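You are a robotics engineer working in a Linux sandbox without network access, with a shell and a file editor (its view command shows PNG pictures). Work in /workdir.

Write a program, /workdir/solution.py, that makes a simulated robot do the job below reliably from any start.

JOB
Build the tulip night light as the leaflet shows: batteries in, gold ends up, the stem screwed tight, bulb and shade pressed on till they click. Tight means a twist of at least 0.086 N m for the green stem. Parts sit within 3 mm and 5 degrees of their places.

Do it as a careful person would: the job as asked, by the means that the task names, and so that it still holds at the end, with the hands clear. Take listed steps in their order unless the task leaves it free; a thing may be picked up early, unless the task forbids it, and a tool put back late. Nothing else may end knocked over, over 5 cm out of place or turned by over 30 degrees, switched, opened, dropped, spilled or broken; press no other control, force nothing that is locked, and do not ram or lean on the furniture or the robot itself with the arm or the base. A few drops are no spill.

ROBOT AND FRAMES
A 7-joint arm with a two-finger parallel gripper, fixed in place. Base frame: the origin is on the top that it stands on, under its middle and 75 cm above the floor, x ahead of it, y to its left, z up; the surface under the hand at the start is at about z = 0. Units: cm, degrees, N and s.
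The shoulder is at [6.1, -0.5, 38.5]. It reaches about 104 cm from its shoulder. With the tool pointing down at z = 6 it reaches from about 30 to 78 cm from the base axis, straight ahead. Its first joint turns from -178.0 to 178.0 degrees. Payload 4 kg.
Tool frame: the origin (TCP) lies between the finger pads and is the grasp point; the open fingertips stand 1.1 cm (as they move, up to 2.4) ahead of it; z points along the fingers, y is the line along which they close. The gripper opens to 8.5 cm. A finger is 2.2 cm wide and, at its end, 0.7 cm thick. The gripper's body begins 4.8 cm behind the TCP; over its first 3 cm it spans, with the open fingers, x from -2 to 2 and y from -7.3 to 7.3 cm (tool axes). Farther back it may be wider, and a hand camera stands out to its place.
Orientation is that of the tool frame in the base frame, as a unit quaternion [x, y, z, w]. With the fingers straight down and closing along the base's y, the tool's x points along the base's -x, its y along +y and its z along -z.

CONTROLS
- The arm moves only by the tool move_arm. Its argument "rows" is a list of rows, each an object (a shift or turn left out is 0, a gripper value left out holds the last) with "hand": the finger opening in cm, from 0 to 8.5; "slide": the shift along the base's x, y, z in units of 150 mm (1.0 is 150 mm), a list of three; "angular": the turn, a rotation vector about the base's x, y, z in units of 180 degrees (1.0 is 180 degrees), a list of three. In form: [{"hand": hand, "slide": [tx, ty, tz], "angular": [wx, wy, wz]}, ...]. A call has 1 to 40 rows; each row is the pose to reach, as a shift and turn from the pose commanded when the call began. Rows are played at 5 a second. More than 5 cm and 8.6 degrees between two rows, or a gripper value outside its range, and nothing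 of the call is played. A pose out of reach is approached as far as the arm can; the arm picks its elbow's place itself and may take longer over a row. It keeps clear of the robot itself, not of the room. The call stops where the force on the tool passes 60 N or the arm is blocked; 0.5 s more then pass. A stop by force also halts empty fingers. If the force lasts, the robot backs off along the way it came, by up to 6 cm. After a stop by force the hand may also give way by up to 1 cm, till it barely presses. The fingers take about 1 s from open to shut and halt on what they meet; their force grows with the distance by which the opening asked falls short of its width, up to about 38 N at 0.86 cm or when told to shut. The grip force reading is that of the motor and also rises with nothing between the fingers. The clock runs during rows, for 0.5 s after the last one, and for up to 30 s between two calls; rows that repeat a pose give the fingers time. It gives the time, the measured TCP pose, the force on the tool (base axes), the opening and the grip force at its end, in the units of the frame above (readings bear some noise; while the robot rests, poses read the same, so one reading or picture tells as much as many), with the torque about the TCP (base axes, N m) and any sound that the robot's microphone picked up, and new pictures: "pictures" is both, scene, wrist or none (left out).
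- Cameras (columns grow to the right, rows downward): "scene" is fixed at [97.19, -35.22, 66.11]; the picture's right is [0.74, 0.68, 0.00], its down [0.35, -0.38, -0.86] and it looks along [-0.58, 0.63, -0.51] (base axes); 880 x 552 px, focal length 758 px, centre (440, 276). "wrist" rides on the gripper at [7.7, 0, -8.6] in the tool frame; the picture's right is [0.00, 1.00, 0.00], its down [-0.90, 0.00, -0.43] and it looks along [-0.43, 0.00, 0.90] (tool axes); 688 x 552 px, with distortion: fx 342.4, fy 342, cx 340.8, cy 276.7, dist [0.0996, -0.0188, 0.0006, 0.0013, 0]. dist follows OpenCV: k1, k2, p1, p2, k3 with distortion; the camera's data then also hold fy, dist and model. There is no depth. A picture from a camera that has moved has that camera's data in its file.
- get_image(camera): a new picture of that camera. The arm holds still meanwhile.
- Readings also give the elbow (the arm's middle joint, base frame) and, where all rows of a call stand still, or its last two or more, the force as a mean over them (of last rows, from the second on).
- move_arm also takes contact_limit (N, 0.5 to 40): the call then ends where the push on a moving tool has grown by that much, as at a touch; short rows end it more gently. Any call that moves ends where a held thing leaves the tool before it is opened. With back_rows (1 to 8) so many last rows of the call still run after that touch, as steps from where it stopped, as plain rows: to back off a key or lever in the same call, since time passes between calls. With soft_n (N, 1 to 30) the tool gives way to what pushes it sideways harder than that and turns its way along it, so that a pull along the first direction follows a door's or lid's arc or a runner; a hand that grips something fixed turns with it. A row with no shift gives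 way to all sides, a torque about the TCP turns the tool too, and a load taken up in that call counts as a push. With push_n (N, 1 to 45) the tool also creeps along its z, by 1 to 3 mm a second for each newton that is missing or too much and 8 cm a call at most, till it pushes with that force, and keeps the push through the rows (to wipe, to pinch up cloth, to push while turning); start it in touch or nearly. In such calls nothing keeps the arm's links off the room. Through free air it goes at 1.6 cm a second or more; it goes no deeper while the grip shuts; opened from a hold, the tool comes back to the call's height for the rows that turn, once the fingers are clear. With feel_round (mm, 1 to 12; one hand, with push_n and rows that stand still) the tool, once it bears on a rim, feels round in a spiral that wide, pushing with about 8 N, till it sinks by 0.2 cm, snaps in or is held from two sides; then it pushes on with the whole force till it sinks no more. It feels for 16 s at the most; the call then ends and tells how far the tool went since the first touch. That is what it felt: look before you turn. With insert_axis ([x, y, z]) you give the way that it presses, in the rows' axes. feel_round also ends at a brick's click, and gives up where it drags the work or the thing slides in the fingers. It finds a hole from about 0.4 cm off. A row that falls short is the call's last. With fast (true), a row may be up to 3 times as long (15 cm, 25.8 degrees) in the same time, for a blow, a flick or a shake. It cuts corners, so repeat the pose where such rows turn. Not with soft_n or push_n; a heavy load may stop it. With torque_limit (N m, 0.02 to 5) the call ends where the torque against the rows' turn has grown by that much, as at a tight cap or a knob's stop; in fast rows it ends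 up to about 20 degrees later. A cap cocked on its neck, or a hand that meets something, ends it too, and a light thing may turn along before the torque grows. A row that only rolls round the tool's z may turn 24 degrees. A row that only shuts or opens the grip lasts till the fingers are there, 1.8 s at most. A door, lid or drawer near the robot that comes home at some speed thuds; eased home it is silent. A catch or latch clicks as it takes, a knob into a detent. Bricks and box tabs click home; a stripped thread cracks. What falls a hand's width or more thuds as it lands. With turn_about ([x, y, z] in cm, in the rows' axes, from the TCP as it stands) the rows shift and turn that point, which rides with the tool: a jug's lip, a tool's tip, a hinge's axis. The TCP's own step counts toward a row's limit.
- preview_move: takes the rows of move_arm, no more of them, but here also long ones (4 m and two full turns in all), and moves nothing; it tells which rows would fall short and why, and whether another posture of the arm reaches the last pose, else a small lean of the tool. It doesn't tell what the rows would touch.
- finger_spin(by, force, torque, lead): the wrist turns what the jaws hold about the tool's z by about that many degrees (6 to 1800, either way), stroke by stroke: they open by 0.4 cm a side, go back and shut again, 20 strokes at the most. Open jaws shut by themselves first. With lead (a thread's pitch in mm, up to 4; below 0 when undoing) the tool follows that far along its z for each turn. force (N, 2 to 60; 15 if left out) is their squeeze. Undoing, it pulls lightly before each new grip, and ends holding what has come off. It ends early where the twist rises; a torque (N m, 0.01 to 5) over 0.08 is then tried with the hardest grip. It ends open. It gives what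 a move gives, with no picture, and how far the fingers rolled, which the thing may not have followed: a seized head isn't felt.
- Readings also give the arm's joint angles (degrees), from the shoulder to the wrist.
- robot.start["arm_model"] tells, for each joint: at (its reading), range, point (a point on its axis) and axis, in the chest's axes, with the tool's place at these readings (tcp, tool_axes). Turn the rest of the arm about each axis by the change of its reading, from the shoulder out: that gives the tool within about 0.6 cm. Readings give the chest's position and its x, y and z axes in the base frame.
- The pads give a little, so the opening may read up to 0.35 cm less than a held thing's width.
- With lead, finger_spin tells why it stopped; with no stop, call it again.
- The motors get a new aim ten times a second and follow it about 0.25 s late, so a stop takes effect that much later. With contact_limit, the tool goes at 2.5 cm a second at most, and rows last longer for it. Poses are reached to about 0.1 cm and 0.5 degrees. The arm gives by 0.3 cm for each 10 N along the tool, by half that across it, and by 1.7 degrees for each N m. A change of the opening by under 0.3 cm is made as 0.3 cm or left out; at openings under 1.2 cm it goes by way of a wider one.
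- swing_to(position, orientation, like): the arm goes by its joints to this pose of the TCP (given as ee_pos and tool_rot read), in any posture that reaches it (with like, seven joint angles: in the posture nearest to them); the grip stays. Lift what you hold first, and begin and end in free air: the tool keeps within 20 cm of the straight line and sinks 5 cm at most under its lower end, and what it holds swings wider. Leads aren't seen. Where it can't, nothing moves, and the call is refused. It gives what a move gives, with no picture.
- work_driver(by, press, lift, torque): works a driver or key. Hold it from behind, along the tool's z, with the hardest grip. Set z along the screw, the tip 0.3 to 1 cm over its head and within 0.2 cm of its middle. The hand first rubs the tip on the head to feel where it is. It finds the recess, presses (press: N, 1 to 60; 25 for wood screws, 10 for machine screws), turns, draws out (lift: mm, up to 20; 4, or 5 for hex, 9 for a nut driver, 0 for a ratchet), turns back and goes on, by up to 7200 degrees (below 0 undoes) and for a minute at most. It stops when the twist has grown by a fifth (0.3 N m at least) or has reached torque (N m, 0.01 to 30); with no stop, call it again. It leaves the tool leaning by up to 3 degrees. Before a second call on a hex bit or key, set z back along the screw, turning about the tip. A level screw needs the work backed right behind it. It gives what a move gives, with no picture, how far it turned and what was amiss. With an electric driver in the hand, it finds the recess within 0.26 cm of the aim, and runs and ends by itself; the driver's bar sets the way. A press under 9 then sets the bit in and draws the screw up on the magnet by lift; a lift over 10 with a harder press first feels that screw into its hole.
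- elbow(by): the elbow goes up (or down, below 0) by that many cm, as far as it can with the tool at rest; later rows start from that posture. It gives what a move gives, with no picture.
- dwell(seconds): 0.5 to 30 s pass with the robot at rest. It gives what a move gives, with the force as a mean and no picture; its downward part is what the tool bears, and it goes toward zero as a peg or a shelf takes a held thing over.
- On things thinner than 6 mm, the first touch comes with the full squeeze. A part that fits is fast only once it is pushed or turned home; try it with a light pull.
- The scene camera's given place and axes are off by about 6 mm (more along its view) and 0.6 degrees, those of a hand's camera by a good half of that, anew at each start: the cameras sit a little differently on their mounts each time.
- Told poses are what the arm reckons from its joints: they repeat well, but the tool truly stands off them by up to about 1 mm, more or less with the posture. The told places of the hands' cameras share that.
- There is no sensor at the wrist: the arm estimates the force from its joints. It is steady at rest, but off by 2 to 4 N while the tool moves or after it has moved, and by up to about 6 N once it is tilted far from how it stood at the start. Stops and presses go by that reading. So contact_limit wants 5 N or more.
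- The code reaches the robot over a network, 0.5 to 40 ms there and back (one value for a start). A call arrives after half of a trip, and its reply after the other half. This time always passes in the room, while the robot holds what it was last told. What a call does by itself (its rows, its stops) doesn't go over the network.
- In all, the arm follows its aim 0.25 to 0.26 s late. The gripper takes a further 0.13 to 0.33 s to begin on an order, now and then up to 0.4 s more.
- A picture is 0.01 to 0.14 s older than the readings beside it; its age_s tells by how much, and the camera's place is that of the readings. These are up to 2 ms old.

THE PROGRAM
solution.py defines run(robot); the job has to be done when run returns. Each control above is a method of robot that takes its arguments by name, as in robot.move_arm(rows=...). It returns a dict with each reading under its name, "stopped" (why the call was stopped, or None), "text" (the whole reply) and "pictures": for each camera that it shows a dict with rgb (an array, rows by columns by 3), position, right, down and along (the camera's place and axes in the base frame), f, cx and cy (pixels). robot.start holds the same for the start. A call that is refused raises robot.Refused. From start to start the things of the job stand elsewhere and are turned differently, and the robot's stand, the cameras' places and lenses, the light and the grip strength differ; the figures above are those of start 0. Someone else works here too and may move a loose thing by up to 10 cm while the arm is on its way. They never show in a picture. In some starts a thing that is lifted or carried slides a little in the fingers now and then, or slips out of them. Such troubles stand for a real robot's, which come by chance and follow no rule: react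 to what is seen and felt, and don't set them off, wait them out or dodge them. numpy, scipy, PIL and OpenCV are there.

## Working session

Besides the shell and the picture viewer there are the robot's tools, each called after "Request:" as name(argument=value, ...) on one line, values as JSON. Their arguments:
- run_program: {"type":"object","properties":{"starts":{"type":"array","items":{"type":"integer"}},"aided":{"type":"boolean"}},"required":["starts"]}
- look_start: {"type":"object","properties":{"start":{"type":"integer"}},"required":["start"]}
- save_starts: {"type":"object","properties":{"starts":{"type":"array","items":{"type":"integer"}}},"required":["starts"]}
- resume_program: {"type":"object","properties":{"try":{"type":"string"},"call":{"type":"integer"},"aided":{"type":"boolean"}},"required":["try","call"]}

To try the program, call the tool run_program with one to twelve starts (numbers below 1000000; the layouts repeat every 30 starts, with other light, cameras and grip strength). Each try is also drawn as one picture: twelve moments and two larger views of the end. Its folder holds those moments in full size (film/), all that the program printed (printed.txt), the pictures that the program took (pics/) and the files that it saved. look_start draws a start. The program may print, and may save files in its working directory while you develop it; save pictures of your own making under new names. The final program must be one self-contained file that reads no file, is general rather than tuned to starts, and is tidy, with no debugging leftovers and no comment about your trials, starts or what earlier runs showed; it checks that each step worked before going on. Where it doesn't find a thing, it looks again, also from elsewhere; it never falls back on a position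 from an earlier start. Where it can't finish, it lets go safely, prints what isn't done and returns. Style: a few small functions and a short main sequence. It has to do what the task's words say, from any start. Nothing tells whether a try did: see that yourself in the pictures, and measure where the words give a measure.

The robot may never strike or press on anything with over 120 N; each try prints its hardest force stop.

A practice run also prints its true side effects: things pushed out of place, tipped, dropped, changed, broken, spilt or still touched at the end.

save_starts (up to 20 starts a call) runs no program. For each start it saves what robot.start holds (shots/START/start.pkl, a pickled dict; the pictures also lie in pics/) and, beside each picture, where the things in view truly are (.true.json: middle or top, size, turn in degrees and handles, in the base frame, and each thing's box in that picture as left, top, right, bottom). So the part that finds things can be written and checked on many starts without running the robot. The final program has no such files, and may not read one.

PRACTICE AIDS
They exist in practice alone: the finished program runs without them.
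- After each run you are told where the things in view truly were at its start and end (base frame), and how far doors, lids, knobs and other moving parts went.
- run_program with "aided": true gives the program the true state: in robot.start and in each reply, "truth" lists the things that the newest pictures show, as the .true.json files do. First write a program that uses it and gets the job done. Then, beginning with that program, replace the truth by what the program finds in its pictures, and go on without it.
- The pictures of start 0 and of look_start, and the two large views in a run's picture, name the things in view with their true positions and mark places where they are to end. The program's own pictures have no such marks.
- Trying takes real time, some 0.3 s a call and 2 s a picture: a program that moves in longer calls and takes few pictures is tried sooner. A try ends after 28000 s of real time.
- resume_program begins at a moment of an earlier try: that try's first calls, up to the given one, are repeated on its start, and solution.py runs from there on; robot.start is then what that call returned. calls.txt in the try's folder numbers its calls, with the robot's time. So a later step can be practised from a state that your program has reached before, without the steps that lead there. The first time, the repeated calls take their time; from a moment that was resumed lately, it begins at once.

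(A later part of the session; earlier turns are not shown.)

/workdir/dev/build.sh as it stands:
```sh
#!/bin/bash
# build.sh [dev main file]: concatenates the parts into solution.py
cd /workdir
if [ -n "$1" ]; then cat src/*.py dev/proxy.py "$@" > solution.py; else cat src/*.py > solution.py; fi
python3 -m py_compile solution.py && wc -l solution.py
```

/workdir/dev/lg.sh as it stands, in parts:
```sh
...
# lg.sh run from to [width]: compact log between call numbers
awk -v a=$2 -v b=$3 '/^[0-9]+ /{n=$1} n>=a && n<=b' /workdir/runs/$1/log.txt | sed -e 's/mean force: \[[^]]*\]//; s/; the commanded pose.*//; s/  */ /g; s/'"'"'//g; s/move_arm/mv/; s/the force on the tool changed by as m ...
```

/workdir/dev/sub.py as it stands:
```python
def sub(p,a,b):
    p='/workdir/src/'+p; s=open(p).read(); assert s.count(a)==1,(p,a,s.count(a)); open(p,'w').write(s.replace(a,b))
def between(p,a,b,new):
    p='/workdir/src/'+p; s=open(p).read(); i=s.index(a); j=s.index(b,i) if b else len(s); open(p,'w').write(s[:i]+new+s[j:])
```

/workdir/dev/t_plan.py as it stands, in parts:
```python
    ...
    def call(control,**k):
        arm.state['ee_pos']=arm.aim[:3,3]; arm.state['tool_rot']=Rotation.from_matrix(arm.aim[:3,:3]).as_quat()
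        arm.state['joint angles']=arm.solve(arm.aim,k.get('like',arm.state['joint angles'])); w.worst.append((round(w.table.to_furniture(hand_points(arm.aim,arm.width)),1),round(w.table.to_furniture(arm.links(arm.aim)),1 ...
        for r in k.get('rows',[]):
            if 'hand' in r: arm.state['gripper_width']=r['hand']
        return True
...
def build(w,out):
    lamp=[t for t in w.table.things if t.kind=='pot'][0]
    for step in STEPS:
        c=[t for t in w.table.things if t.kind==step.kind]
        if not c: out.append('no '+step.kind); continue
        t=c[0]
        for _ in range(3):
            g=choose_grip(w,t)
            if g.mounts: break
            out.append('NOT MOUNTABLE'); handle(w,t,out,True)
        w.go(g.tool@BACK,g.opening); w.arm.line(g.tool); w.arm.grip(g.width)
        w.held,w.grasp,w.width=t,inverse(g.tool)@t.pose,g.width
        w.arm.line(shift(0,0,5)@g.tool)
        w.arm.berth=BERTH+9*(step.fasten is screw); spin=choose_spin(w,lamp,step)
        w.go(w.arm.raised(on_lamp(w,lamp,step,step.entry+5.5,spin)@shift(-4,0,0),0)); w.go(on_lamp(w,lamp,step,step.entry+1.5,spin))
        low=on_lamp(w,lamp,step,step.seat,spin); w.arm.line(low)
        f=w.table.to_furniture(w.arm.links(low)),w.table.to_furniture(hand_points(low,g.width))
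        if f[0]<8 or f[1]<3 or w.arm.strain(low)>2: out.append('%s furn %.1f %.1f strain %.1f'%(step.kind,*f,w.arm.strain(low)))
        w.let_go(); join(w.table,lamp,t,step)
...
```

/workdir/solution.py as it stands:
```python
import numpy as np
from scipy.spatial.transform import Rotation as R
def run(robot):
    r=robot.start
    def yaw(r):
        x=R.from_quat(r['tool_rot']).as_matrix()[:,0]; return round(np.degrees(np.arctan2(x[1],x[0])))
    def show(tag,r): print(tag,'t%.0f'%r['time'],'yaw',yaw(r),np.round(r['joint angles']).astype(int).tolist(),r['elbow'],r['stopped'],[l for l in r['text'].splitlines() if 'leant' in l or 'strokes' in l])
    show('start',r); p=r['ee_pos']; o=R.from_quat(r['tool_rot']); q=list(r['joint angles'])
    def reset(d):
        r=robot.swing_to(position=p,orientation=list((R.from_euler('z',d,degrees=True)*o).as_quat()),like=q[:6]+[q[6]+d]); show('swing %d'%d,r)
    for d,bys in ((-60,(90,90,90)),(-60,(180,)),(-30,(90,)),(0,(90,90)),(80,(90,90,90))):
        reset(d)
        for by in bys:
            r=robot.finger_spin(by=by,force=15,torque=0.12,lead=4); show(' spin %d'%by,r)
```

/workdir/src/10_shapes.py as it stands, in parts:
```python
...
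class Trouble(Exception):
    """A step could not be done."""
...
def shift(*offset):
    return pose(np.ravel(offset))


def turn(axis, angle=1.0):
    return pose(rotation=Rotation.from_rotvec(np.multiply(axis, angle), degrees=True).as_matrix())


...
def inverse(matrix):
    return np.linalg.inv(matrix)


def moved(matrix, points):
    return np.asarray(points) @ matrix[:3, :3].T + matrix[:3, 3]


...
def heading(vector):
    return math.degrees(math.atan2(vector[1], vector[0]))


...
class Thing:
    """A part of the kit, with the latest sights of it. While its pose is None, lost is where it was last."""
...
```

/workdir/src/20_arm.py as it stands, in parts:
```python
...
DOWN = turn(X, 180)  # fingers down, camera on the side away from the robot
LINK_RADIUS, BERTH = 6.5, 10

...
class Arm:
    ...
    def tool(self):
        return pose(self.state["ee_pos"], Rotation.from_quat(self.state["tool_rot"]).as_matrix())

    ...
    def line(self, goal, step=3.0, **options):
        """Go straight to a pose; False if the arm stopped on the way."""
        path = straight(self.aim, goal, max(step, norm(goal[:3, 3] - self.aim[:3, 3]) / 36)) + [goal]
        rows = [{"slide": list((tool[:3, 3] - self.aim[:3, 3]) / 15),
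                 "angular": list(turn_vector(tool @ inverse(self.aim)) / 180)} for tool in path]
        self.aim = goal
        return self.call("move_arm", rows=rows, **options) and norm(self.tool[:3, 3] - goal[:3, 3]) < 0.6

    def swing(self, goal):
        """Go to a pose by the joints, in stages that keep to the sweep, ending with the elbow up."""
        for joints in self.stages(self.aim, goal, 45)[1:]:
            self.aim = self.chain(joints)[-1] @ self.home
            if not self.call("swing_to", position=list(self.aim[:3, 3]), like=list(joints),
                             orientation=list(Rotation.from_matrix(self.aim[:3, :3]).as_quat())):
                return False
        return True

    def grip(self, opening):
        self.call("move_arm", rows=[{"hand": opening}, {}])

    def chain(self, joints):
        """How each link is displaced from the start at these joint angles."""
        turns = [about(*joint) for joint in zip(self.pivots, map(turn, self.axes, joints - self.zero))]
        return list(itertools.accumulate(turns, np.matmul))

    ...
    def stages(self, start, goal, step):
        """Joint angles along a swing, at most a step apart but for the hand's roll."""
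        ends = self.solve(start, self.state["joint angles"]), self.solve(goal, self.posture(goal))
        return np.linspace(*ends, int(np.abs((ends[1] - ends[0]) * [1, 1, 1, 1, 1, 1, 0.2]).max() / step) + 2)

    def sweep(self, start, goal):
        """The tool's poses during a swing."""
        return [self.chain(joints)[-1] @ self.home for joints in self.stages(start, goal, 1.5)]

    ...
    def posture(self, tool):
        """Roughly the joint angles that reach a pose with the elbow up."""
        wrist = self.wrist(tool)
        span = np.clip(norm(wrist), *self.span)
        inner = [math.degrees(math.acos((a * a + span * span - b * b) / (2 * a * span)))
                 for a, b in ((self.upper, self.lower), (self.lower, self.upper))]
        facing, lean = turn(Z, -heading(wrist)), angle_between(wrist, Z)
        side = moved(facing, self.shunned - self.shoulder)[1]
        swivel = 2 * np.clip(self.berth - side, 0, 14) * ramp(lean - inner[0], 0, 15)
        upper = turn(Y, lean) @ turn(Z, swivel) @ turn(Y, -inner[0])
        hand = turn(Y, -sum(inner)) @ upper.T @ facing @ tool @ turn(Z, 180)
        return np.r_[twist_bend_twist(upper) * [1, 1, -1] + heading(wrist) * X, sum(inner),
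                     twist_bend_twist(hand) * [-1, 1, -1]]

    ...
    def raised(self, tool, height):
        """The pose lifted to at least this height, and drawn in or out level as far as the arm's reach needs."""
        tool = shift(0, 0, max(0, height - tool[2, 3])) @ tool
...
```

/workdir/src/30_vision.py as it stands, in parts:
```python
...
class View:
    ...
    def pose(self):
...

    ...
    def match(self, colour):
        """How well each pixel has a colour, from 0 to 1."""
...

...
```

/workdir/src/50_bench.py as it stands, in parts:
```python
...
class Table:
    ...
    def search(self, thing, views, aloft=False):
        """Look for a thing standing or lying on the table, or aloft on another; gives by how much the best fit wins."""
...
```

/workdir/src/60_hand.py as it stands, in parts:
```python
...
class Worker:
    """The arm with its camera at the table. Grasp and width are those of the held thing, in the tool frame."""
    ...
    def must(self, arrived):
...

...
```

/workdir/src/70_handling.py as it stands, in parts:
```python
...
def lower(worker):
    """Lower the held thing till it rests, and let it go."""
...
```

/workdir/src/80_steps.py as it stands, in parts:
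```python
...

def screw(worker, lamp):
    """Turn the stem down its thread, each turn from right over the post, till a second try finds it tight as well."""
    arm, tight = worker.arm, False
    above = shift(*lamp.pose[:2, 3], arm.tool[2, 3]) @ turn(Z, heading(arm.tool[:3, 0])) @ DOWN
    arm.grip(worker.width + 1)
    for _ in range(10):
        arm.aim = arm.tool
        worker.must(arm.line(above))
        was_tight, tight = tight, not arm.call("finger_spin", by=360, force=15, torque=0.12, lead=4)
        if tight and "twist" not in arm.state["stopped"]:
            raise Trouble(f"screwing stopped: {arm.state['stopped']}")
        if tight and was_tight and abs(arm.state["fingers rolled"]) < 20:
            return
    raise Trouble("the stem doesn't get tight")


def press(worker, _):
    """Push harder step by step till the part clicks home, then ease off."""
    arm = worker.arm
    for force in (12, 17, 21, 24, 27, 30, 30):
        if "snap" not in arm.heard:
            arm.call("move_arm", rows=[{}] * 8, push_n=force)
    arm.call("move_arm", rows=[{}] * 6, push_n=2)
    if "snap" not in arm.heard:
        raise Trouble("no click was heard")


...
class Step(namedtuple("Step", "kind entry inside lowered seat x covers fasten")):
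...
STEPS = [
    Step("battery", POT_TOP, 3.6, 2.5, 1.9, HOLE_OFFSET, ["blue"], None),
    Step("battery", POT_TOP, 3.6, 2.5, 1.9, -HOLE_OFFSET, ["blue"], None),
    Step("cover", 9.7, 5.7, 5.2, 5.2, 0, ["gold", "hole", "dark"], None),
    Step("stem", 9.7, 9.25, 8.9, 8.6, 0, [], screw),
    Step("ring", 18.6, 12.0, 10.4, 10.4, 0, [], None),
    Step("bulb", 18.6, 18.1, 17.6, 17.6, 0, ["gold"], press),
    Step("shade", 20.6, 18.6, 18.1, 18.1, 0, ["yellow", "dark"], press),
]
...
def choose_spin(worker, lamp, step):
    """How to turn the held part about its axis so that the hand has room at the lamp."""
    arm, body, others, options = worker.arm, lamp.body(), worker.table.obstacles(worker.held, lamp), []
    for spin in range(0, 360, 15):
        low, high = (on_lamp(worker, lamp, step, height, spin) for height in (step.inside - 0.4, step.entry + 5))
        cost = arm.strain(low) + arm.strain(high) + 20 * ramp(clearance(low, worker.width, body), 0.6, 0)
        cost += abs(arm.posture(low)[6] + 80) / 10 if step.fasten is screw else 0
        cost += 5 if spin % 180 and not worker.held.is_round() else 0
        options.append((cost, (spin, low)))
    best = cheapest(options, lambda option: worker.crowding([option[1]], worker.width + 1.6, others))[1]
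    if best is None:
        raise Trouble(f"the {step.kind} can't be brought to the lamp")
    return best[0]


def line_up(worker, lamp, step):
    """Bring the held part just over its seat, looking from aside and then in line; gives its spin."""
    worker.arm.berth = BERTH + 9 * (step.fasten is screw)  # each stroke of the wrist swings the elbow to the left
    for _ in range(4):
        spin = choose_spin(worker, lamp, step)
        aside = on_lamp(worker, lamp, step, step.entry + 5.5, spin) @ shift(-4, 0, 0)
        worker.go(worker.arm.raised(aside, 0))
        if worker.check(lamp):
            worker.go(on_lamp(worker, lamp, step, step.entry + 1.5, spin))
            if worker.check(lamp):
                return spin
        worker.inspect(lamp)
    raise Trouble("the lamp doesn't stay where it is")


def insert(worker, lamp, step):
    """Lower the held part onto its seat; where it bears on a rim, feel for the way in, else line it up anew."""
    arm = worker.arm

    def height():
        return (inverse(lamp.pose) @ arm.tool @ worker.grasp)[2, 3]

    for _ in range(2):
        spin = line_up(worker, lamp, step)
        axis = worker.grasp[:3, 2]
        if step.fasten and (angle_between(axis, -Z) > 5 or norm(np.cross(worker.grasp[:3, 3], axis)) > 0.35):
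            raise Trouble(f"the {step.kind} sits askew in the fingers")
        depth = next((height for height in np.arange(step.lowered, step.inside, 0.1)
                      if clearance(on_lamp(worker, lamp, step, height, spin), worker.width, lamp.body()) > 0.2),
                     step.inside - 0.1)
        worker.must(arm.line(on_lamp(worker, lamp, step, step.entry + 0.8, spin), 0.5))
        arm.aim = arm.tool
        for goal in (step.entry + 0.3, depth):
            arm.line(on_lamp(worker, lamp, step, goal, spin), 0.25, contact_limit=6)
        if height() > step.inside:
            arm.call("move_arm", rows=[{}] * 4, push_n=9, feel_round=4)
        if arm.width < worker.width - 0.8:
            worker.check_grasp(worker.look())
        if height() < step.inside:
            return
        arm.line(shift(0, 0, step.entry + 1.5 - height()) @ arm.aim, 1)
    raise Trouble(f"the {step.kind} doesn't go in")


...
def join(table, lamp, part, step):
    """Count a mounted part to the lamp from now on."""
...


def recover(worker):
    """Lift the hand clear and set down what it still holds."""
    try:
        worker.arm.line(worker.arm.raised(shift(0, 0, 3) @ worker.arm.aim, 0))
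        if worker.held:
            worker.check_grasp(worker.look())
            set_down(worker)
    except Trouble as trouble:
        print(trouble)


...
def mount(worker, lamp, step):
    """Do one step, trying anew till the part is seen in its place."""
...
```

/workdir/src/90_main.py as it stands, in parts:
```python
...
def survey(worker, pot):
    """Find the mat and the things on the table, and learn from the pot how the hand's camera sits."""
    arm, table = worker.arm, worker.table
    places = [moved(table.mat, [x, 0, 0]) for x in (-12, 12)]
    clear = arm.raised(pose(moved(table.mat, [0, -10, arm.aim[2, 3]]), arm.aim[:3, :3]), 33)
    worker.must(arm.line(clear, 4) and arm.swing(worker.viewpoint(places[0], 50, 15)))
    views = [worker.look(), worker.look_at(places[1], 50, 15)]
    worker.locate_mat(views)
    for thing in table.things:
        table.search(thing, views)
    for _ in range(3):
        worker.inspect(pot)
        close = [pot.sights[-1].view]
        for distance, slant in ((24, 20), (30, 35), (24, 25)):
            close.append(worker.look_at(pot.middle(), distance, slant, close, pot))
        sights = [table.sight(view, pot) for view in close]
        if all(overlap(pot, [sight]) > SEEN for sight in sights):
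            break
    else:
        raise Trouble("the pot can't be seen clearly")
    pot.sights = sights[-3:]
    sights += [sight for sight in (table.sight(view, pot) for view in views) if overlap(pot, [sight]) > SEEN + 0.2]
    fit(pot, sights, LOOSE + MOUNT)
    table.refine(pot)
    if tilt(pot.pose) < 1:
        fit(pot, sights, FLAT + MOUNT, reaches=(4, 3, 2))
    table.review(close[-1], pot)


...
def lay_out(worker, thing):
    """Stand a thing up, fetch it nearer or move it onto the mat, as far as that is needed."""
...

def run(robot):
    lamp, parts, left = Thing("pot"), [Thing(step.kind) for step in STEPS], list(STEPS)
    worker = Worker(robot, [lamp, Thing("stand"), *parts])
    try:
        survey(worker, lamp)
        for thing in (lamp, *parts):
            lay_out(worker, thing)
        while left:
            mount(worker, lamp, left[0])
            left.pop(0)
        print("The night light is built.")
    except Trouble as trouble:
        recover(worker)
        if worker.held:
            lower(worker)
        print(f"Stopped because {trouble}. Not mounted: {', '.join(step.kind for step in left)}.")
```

```bash
cd /workdir; grep -n "doesn't go in" runs/018_start130/log.txt | head -2; n=$(grep -n "insert TROUBLE" runs/018_start130/log.txt | head -1 | cut -d: -f1); sed -n "$((n-52)),$((n+8))p" runs/018_start130/log.txt | sed -e 's/mean force: \[[^]]*\]//; s/; the commanded pose.*//; s/  */ /g; s/'"'"'//g; s/move_arm/mv/; s/the force on the tool changed by as much as was asked/CONTACT/; s/contact_limit/cl/; s/\[[0-9.]*s\]//' | cut -c1-260
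```

```text
240:  !! insert TROUBLE the stem doesn't go in
113 mv {rows: 3} t245 [ 55.11 -35.7 15.96] F [1.5, 0.9, -0.6] w3.07 q [-36, 54, 1, 68, -1, 58, 1] 
114 mv {rows: 3, cl: 6} t246 [ 55.15 -35.7 15.55] F [0.2, -0.9, -0.7] w3.07 q [-36, 54, 1, 68, -1, 58, 1] 
115 mv {rows: 21, cl: 6} t251 [ 55.15 -35.72 10.73] F [0.2, 0.5, 0.7] w3.07 q [-36, 58, 1, 69, -1, 53, 1] 
 >> insert 
116 mv {rows: 2} t252 [ 55.14 -35.72 10.73] F [0.8, 0.4, -0.2] w4.67 q [-36, 58, 1, 69, -1, 53, 1] 
117 mv {rows: 4} t254 [ 55.16 -35.69 16.78] F [1.1, -0.4, 0.4] w4.67 q [-36, 53, 1, 68, -1, 59, 1] 
118 mv {rows: 2} t255 [ 55.16 -35.69 16.76] F [1.2, -0.5, 0.4] w8.53 q [-36, 53, 1, 68, -1, 59, 1] 
119 mv {rows: 4} t257 [ 58.69 -38.26 24.13] F [0.5, 0.0, -1.6] w8.53 q [-36, 55, 2, 49, -1, 76, 1] 
120 picture
 >> seat_gap (0.08, cover [ 55.14 -35.74 7.45] tilt 0.5 ERR [-0.06 -0.04 -0.05] true tilt 0, pot [ 55.21 -35.72 5.45] tilt 0.0 ERR [-0.09 -0.02 -0.05] true tilt 0 dyaw 3, ov 0.96, off [-0.05 0.04 -0.05] tilt 0.5) 
 >> mount 
121 swing_to {} t259 [ 59.86 -43.93 18.28] F [0.2, 1.5, -0.2] w8.53 q [-46, 58, 0, 57, -19, 57, -37] 
122 picture
 >> search (stem [ 64.55 -39.51 5.57] tilt 0.1 ERR [-0.05 -0.01 -0.03] true tilt 0, lead 0.58, ov 0.99, 3, ) 
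 >> inspect (stem [ 64.54 -39.52 5.6 ] tilt 0.0 ERR [-0.06 -0.02 -0. ] true tilt 0, ov 0.99) 
 >> choose_grip (stem, mounts, lean 0, w, 1.2, 3.5999999999999996, [ 64.54 -39.52 8.13]) 
123 swing_to {} t266 [ 64.55 -39.55 14.12] F [1.1, -0.6, -0.1] w8.53 q [-34, 71, 1, 31, -1, 77, -26] 
124 mv {rows: 2} t267 [ 64.54 -39.53 14.09] F [1.1, -0.6, 0.0] w3.60 q [-34, 71, 1, 31, -1, 77, -26] 
125 picture
 >> update (True, stem [ 64.54 -39.51 5.6 ] tilt 0.0 ERR [-0.06 -0.01 0. ] true tilt 0, ov 0.99) 
126 mv {rows: 5, cl: 8} t271 [ 64.52 -39.53 8.14] F [0.9, 0.6, 0.2] w3.60 q [-34, 75, 2, 33, -1, 71, -25] 
127 mv {rows: 2} t272 [ 64.52 -39.53 8.12] F [0.7, 0.6, 0.0] w1.16 q [-34, 75, 2, 33, -1, 71, -25] 
128 mv {rows: 4} t274 [ 64.53 -39.57 12.14] F [1.7, -0.9, -0.4] w1.16 q [-34, 73, 2, 31, -2, 76, -25] 
129 picture
 >> check_grasp (stem [ 64.45 -39.6 9.77] tilt 0.7 ERR [-0.05 -0.1 0.17] true tilt 0, ov 0.95, grasp [ 0.02 -0.02 7.42] axis [ 0. 0. -1.]) 
130 mv {rows: 4} t276 [ 64.59 -39.5 19.54] F [-0.4, -1.9, -1.8] w1.16 q [-34, 69, 2, 26, -2, 85, -25] 
131 swing_to {} t279 [ 56.5 -31.92 23.24] F [2.4, -0.4, -1.2] w1.16 q [-36, 48, -9, 66, 7, 66, -80] 
132 picture
 >> check_grasp (stem [ 56.42 -32.02 20.7 ] tilt 0.1 ERR [-0.08 -0.12 0.2 ] true tilt 0, ov 0.95, grasp [ 0.09 -0.02 7.56] axis [ 0. 0. -1.]) 
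 >> update (True, pot [ 55.17 -35.75 5.45] tilt 0.0 ERR [-0.13 -0.05 -0.05] true tilt 0 dyaw 6, ov 0.97) 
133 mv {rows: 3} t281 [ 55.18 -35.68 19.35] F [0.2, -0.8, 0.7] w1.16 q [-40, 52, -9, 66, 8, 63, -74] 
134 picture
 >> check_grasp (stem [ 55.07 -35.84 16.96] tilt 0.3 ERR [-0.13 -0.14 0.26] true tilt 0, ov 0.86, grasp [ 0.14 -0.01 7.42] axis [ 0. 0. -1.]) 
 >> update (True, pot [ 55.17 -35.75 5.45] tilt 0.0 ERR [-0.13 -0.05 -0.05] true tilt 0 dyaw 7, ov 0.97) 
135 mv {rows: 3} t282 [ 55.14 -35.58 18.49] F [2.2, -1.0, 0.4] w1.16 q [-40, 52, -9, 66, 8, 62, -73] 
136 mv {rows: 3, cl: 6} t283 [ 55.29 -35.6 18.03] F [0.4, -0.3, 0.0] w1.16 q [-40, 53, -9, 66, 8, 62, -73] 
137 mv {rows: 6, cl: 6} t285 [ 55.32 -35.73 17.29] F [0.4, -2.0, 3.9] w1.16 q [-41, 54, -10, 66, 9, 61, -73] 
138 mv {rows: 4, push_n: 9, feel_round: 4} t302 [ 55.33 -35.74 17.3 ] F [1.9, -3.9, 4.3] w1.16 q [-40, 53, -8, 67, 8, 60, -72] | the tool went since the first touch: [0.01, -0.01, 0.01]
139 mv {rows: 3} t303 [ 55.25 -35.25 18.58] F [-1.0, -0.7, 0.5] w1.16 q [-40, 52, -8, 67, 8, 62, -72] 
140 mv {rows: 3} t304 [ 56.13 -31.71 23.21] F [2.2, -0.7, -0.9] w1.16 q [-36, 47, -8, 68, 7, 65, -76] 
141 picture
 >> check_grasp (stem [ 56.01 -31.96 20.48] tilt 0.1 ERR [-0.09 -0.16 0.28] true tilt 1, ov 0.92, grasp [ 0.21 -0.02 7.79] axis [ 0. 0. -1.]) 
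 >> update (True, pot [ 55.17 -35.76 5.45] tilt 0.0 ERR [ 0.27 -0.76 -0.05] true tilt 0 dyaw 9, ov 0.69) 
142 mv {rows: 3} t306 [ 55.16 -35.59 19.57] F [-0.3, 0.0, -1.1] w1.16 q [-39, 51, -8, 66, 7, 63, -70] 
143 picture
 >> check_grasp (stem [ 55.02 -35.81 16.7 ] tilt 0.2 ERR [-0.08 -0.21 0.4 ] true tilt 1, ov 0.84, grasp [ 0.21 -0.02 7.93] axis [ 0. 0. -1.]) 
 >> update (True, pot [ 54.82 -35.03 5.45] tilt 0.0 ERR [-0.08 -0.03 -0.05] true tilt 0 dyaw 12, ov 0.96) 
144 mv {rows: 3} t307 [ 54.83 -34.79 19.06] F [0.3, -1.5, -1.5] w1.16 q [-40, 51, -9, 69, 8, 61, -68] 
145 mv {rows: 4, cl: 6} t308 [ 54.92 -34.82 18.58] F [1.9, -1.3, -0.1] w1.16 q [-40, 52, -8, 68, 8, 61, -68] 
146 mv {rows: 6, cl: 6} t310 [ 54.9 -34.93 18.03] F [2.0, -3.0, 0.9] w1.16 q [-40, 52, -8, 68, 8, 60, -67] stopped in row 5: CONTACT
147 mv {rows: 4, push_n: 9, feel_round: 4} t327 [ 54.87 -34.98 18.01] F [0.8, -3.0, 6.1] w1.16 q [-38, 52, -6, 68, 6, 60, -67] | the tool went since the first touch: [-0.04, -0.03, -0.01]
148 mv {rows: 3} t328 [ 54.89 -34.78 19.29] F [1.9, -1.2, 0.2] w1.16 q [-38, 51, -6, 68, 6, 62, -66] 
 !! insert TROUBLE the stem doesnt go in
149 mv {rows: 3} t329 [ 54.92 -34.82 22.26] F [0.0, -0.8, -1.1] w1.16 q [-38, 49, -6, 66, 6, 66, -66] 
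150 picture
 >> check_grasp (stem [ 54.8 -35. 19.1] tilt 0.4 ERR [-0.1 -0.2 0.3] true tilt 0, ov 0.89, grasp [ 0.18 -0.02 8.2 ] axis [ 0. 0. -1.]) 
 >> choose_landing 
151 swing_to {} t333 [ 46.18 -24.73 21.03] F [0.9, 1.1, -1.0] w1.16 q [-41, 36, -15, 98, 12, 48, -37] 
152 mv {rows: 5} t335 [ 46.14 -24.71 11.78] F [0.6, 0.5, -1.0] w1.16 q [-39, 45, -11, 101, 14, 35, -39] 
153 picture
 >> check_grasp (stem [ 46.17 -24.92 8.63] tilt 0.1 ERR [-0.03 -0.22 0.23] true tilt 0, ov 0.94, grasp [ 0.17 -0.02 8.22] axis [ 0. 0. -1.]) 
```

```bash
cd /workdir; cat > dev/t_gz.py <<'E'
import re,glob,sys,collections,numpy as np
np.set_printoptions(precision=2,suppress=True,linewidth=220)
E=collections.defaultdict(list); H=collections.defaultdict(list)
for f in sorted(sum([glob.glob(f'/workdir/runs/{p}/log.txt') for p in sys.argv[1:]],[])):
    g=None; last=None; potz=0.6; feel=False
    for l in open(f):
        m=re.search(r"check_grasp \('(\w+) \[.*?\] tilt ([\d.]+) ERR \[(.*?)\].*grasp \[(.*?)\]",l)
        if m:
            k=m[1]; e=np.array(m[3].split(),float); g=np.array(m[4].split(),float); feel=False
            if float(m[2])<5: E[k].append(e[2])
        m=re.match(r"\d+ move_arm .*? t\d+ \[(.*?)\]",l)
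        if m: last=np.array(m[1].split(),float); feel|='feel_round' in l
        if '>> insert' in l: H[k].append('%.2f%s'%(last[2]-g[2]-0.6,'*'*feel))
for k in E: print(k,len(E[k]),np.percentile(E[k],[0,5,25,50,75,95,100]),' '.join(H[k]))
E
python3 dev/t_gz.py '016*' '018*'
```

```text
battery 131 [-0.14 -0.11 -0.04  0.01  0.06  0.12  0.19] 2.51 2.73 2.77 2.68 2.58 2.49 3.29 2.59 2.75 2.64 2.53 2.64 2.75 2.87 2.54 2.73 2.68 2.61 2.70 2.66 2.52 2.51 2.72 2.70 2.85 2.79 2.63 2.40* 2.58 2.65 2.54 2.53 2.63 2.61 2.63 2.60 2.60 2.61 2.69 2.68
shade 78 [-0.25 -0.17 -0.11  0.01  0.07  0.12  0.18] 18.35 18.38 18.13 18.10 18.12 18.10 18.33 18.29 18.30 18.20 18.19 18.27 18.21 18.21 18.28 18.21 18.29 18.12 18.17 18.17
cover 60 [-0.1  -0.05  0.01  0.05  0.08  0.14  0.18] 5.26 5.21* 5.29 5.22 5.28 5.21 5.32 5.26 5.22 5.23 5.29 5.33 5.33 5.22 5.25 5.22 5.20 5.36 5.23 5.17
stem 78 [-0.53 -0.1   0.    0.05  0.13  0.25  0.4 ] 9.15 9.13 8.87 9.02 9.11 8.97 9.14 9.14 9.11 9.05 9.00 9.03 9.09 9.17 9.11 8.93 9.05 8.99 9.06* 9.05*
ring 69 [-0.44 -0.32 -0.12 -0.05  0.06  0.18  0.43] 10.56 10.72 10.47 10.73 10.57 10.60 10.76 10.99 10.51 10.87 10.43 10.61 10.38* 10.68 10.49 11.17 10.61 10.00* 11.01 10.73
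bulb 68 [-0.76 -0.19 -0.07  0.    0.11  0.21  0.29] 17.74 17.97 17.70 17.67 17.95 17.66 17.97 17.86 17.75 17.75 17.61 17.84 17.80 17.69 17.81 17.66 17.66 17.59 17.67 17.57*
pot 10 [-0.21 -0.17 -0.08 -0.05 -0.01  0.05  0.09] 
```

```bash
cd /workdir; cat > /tmp/e.py <<'E'
exec(open('/workdir/dev/sub.py').read())
A='src/20_arm.py'
between(A,'    def swing(self, goal):','    def grip(self','''    def swing(self, goal):
        """Go to a pose by the joints, ending with the elbow up; where that is refused, follow the sweep in lines."""
        for joints in self.stages(self.aim, goal, 45)[1:]:
            self.aim = self.chain(joints)[-1] @ self.home
            try:
                if not self.call("swing_to", position=list(self.aim[:3, 3]), like=list(joints),
                                 orientation=list(Rotation.from_matrix(self.aim[:3, :3]).as_quat())):
                    return False
            except Trouble:
                return all(self.line(tool) for tool in self.sweep(self.aim, goal, 12)[1:])
        return True

''')
sub(A,'''    def sweep(self, start, goal):
        """The tool's poses during a swing."""
        return [self.chain(joints)[-1] @ self.home for joints in self.stages(start, goal, 1.5)]''','''    def sweep(self, start, goal, step=1.5):
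        """The tool's poses during a swing."""
        return [self.chain(joints)[-1] @ self.home for joints in self.stages(start, goal, step)]''')
sub(A,'LINK_RADIUS, BERTH = 6.5, 10','LINK_RADIUS, BERTH = 6.5, 13')
sub(A,'swivel = 2 * np.clip(self.berth - side, 0, 14)','swivel = 2.3 * np.clip(self.berth - side, 0, 14)')
S='src/80_steps.py'
between(S,'def screw(','def press(','''def screw(worker, lamp):
    """Turn the stem down by quarter turns, each from right over the post, till a second try finds it tight as well."""
    arm, tight = worker.arm, False
    above = shift(*lamp.pose[:2, 3], arm.tool[2, 3]) @ turn(Z, heading(arm.tool[:3, 0])) @ DOWN
    for _ in range(32):
        arm.grip(worker.width + 1.2)
        arm.aim = arm.tool
        worker.must(arm.line(above))
        was_tight, tight = tight, not arm.call("finger_spin", by=90, force=15, torque=0.12, lead=4)
        if tight and "twist" not in arm.state["stopped"]:
            raise Trouble(f"screwing stopped: {arm.state['stopped']}")
        if tight and was_tight and abs(arm.state["fingers rolled"]) < 20:
            return
    raise Trouble("the stem doesn't get tight")


''')
sub(S,'cost += abs(arm.posture(low)[6] + 80) / 10','cost += abs(arm.posture(low)[6] - 30) / 10')
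sub(S,'Step("stem", 9.7, 9.25,','Step("stem", 9.7, 9.4,')
sub(S,'Step("bulb", 18.6, 18.1,','Step("bulb", 18.6, 18.25,')
sub(S,'Step("shade", 20.6, 18.6,','Step("shade", 20.6, 18.8,')
sub(S,'BERTH + 9 * (step.fasten is screw)','BERTH + 6 * (step.fasten is screw)')
sub(S,'worker.arm.line(worker.arm.raised(shift(0, 0, 3) @ worker.arm.aim, 0))','worker.arm.line(worker.arm.raised(worker.arm.aim, min(worker.arm.aim[2, 3] + 3, 33)))')
M='src/90_main.py'
sub(M,'''    clear = arm.raised(pose(moved(table.mat, [0, -10, arm.aim[2, 3]]), arm.aim[:3, :3]), 33)
''','''    away = np.clip(moved(inverse(table.mat), arm.aim[:3, 3]), (-5, -60, 0), (20, -10, 60))
    clear = arm.raised(pose(moved(table.mat, away), arm.aim[:3, :3]), 33)
''')
between(M,'def run(robot):',None,'''def give_up(worker):
    """Let go of what the hand still holds, low over the table."""
    recover(worker)
    try:
        if worker.held:
            lower(worker)
    except Trouble as trouble:
        print(trouble)


def run(robot):
    lamp, parts, left = Thing("pot"), [Thing(step.kind) for step in STEPS], list(STEPS)
    worker = Worker(robot, [lamp, Thing("stand"), *parts])
    try:
        survey(worker, lamp)
        for thing in (lamp, *parts):
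            lay_out(worker, thing)
        while left:
            mount(worker, lamp, left[0])
            left.pop(0)
        print("The night light is built.")
    except Trouble as trouble:
        give_up(worker)
        print(f"Stopped because {trouble}. Not mounted: {', '.join(step.kind for step in left)}.")
''')
E
cat dev/sub.py; python3 /tmp/e.py; sed -i 's/BERTH+9\*/BERTH+6*/' dev/t_plan.py; dev/build.sh dev/m2.py; tail -32 src/90_main.py | head -12
```

```text
def sub(p,a,b):
    p='/workdir/src/'+p; s=open(p).read(); assert s.count(a)==1,(p,a,s.count(a)); open(p,'w').write(s.replace(a,b))
def between(p,a,b,new):
    p='/workdir/src/'+p; s=open(p).read(); i=s.index(a); j=s.index(b,i) if b else len(s); open(p,'w').write(s[:i]+new+s[j:])
1464 solution.py
    for _ in range(6):
        try:
            if not worker.held:
                if thing.pose is None or not is_handy(worker, thing):
                    worker.inspect(thing)
                if is_handy(worker, thing):
                    return
                grab(worker, thing)
                lift(worker)
            set_down(worker)
            worker.inspect(thing)
        except Trouble as trouble:Traceback (most recent call last):
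  File "/tmp/e.py", line 3, in <module>
    between(A,'    def swing(self, goal):','    def grip(self','''    def swing(self, goal):
    ~~~~~~~^^^^^^^^^^^^^^^^^^^^^^^^^^^^^^^^^^^^^^^^^^^^^^^^^^^^^^^^^^^^^^^^^^^^^^^^^^^^^^^^^
            """Go to a pose by the joints, ending with the elbow up; where that is refused, follow the sweep in lines."""
            ^^^^^^^^^^^^^^^^^^^^^^^^^^^^^^^^^^^^^^^^^^^^^^^^^^^^^^^^^^^^^^^^^^^^^^^^^^^^^^^^^^^^^^^^^^^^^^^^^^^^^^^^^^^^^
    ...<9 lines>...
    
    
    ''')
    ^^^^
  File "<string>", line 4, in between
FileNotFoundError: [Errno 2] No such file or directory: '/workdir/src/src/20_arm.py'
```

```bash
cd /workdir; sed -i "s#'src/#'#" /tmp/e.py; python3 /tmp/e.py; dev/build.sh dev/m2.py; (python3 dev/t_plan.py 0 3 16 18 8 15 21 24 6 10 > /tmp/p1.txt &) ; python3 dev/t_plan.py 4 7 13 17 19 25 26 14 12 2 | cut -c1-260; sleep 20; cut -c1-260 /tmp/p1.txt
```

```text
1476 solution.py
4 [ 1.8 11.3] stem 0>0 w1.2 lean 40>40 fall -0.0 [2.8 2.6] | shade 0>0 w4.9 lean 10>10 fall -0.0 [1.4 1.5]
7 [ 4.3 11.7] battery 0>0 w1.4 lean 0>0 fall -0.0 [2.4 1.5] | shade 0>0 w4.9 lean 10>10 fall -0.0 [1.3 1.5]
13 [ 2.9 13.1] battery 0>0 w1.4 lean 20>20 fall -0.0 [1.6 1.6] | battery 90>90 w1.4 lean 10>10 fall 0.0 [0.4 4.2] | battery 90>0 w1.4 lean 40>50 fall -0.0 [0.4 2.4] | shade 0>0 w4.9 lean 20>20 fall -0.0 [0.8 3.1]
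17 [ 5.1 10.5] bulb 0>0 w1.8 lean 10>10 fall 0.0 [1.3 2.6] | shade 180>109 w4.9 lean 20>51 fall 0.0 [2.8 2.0] | shade 109>0 w4.9 lean 51>60 fall -0.0 [0.6 0.9]
19 [ 7.  14.7] pot 6>0 w1.0 lean 6>0 fall -0.0 [1.7 1.0]
25 [ 1.8 13.5] shade 109>12 w4.9 lean 42>58 fall 0.0 [0.5 1.0]
26 [ 2.5 10.2] stem 86>86 w1.2 lean 56>56 fall -0.0 [4.5 2.4] | stem 86>0 w1.2 lean 26>60 fall -0.0 [1.6 1.6] | bulb 0>0 w1.8 lean 10>10 fall 0.0 [1.3 2.1] | shade 0>0 w4.9 lean 20>20 fall -0.0 [0.8 2.0]
14 [ 0.2 13.9] battery 0>0 w1.4 lean 20>20 fall -0.0 [1.7 1.5] | shade 90>90 w4.9 lean 42>42 fall -0.0 [1.4 0.9] | shade 90>0 w4.9 lean 30>60 fall -0.0 [0.6 0.8]
12 [ 3.5 14.1] 
2 [ 4.9 14.1] bulb 0>0 w1.8 lean 20>20 fall -0.0 [1.4 1.3]
0 [2.3 9.3] shade 0>0 w4.9 lean 30>30 fall -0.0 [2.0 1.3]
3 [ 3.3 14.7] shade 109>12 w4.9 lean 42>58 fall 0.0 [0.6 1.0]
16 [ 0.5 13.2] battery 0>0 w1.4 lean 20>20 fall -0.0 [1.8 1.6] | ring 0>0 w2.4 lean 30>30 fall -0.0 [1.4 0.6] | shade 90>0 w4.9 lean 30>60 fall -0.0 [0.4 0.9]
18 [ 5.8 12.8] pot 0>0 w1.0 lean 0>0 fall -0.0 [1.5 1.3] | ring 0>0 w2.4 lean 10>10 fall -0.0 [0.6 1.0] | bulb 0>0 w1.8 lean 20>20 fall -0.0 [1.8 1.6] | shade 0>0 w4.9 lean 10>10 fall -0.0 [1.1 0.7]
8 [ 4.3 13. ] stem 0>0 w1.2 lean 10>10 fall 0.0 [2.4 2.2] | shade 109>12 w4.9 lean 51>48 fall 0.0 [0.7 1.8]
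15 [ 0.6 12.6] pot 0>0 w1.0 lean 0>0 fall -0.0 [1.1 1.0] | stem 0>0 w1.2 lean 20>20 fall 0.0 [1.6 1.4] | shade 0>0 w4.9 lean 10>10 fall 0.0 [1.0 0.8]
21 [ 2.4 20.7] 
24 [ 0.7 13.8] pot 7>0 w1.0 lean 7>0 fall -0.0 [1.8 1.1] | shade 0>0 w4.9 lean 30>30 fall -0.0 [0.6 0.8]
6 [ 5.  13.1] shade 0>0 w4.9 lean 20>20 fall 0.0 [0.8 0.8]
10 [ 6.1 12.3] shade 0>0 w4.9 lean 20>20 fall -0.0 [0.7 0.9]
```

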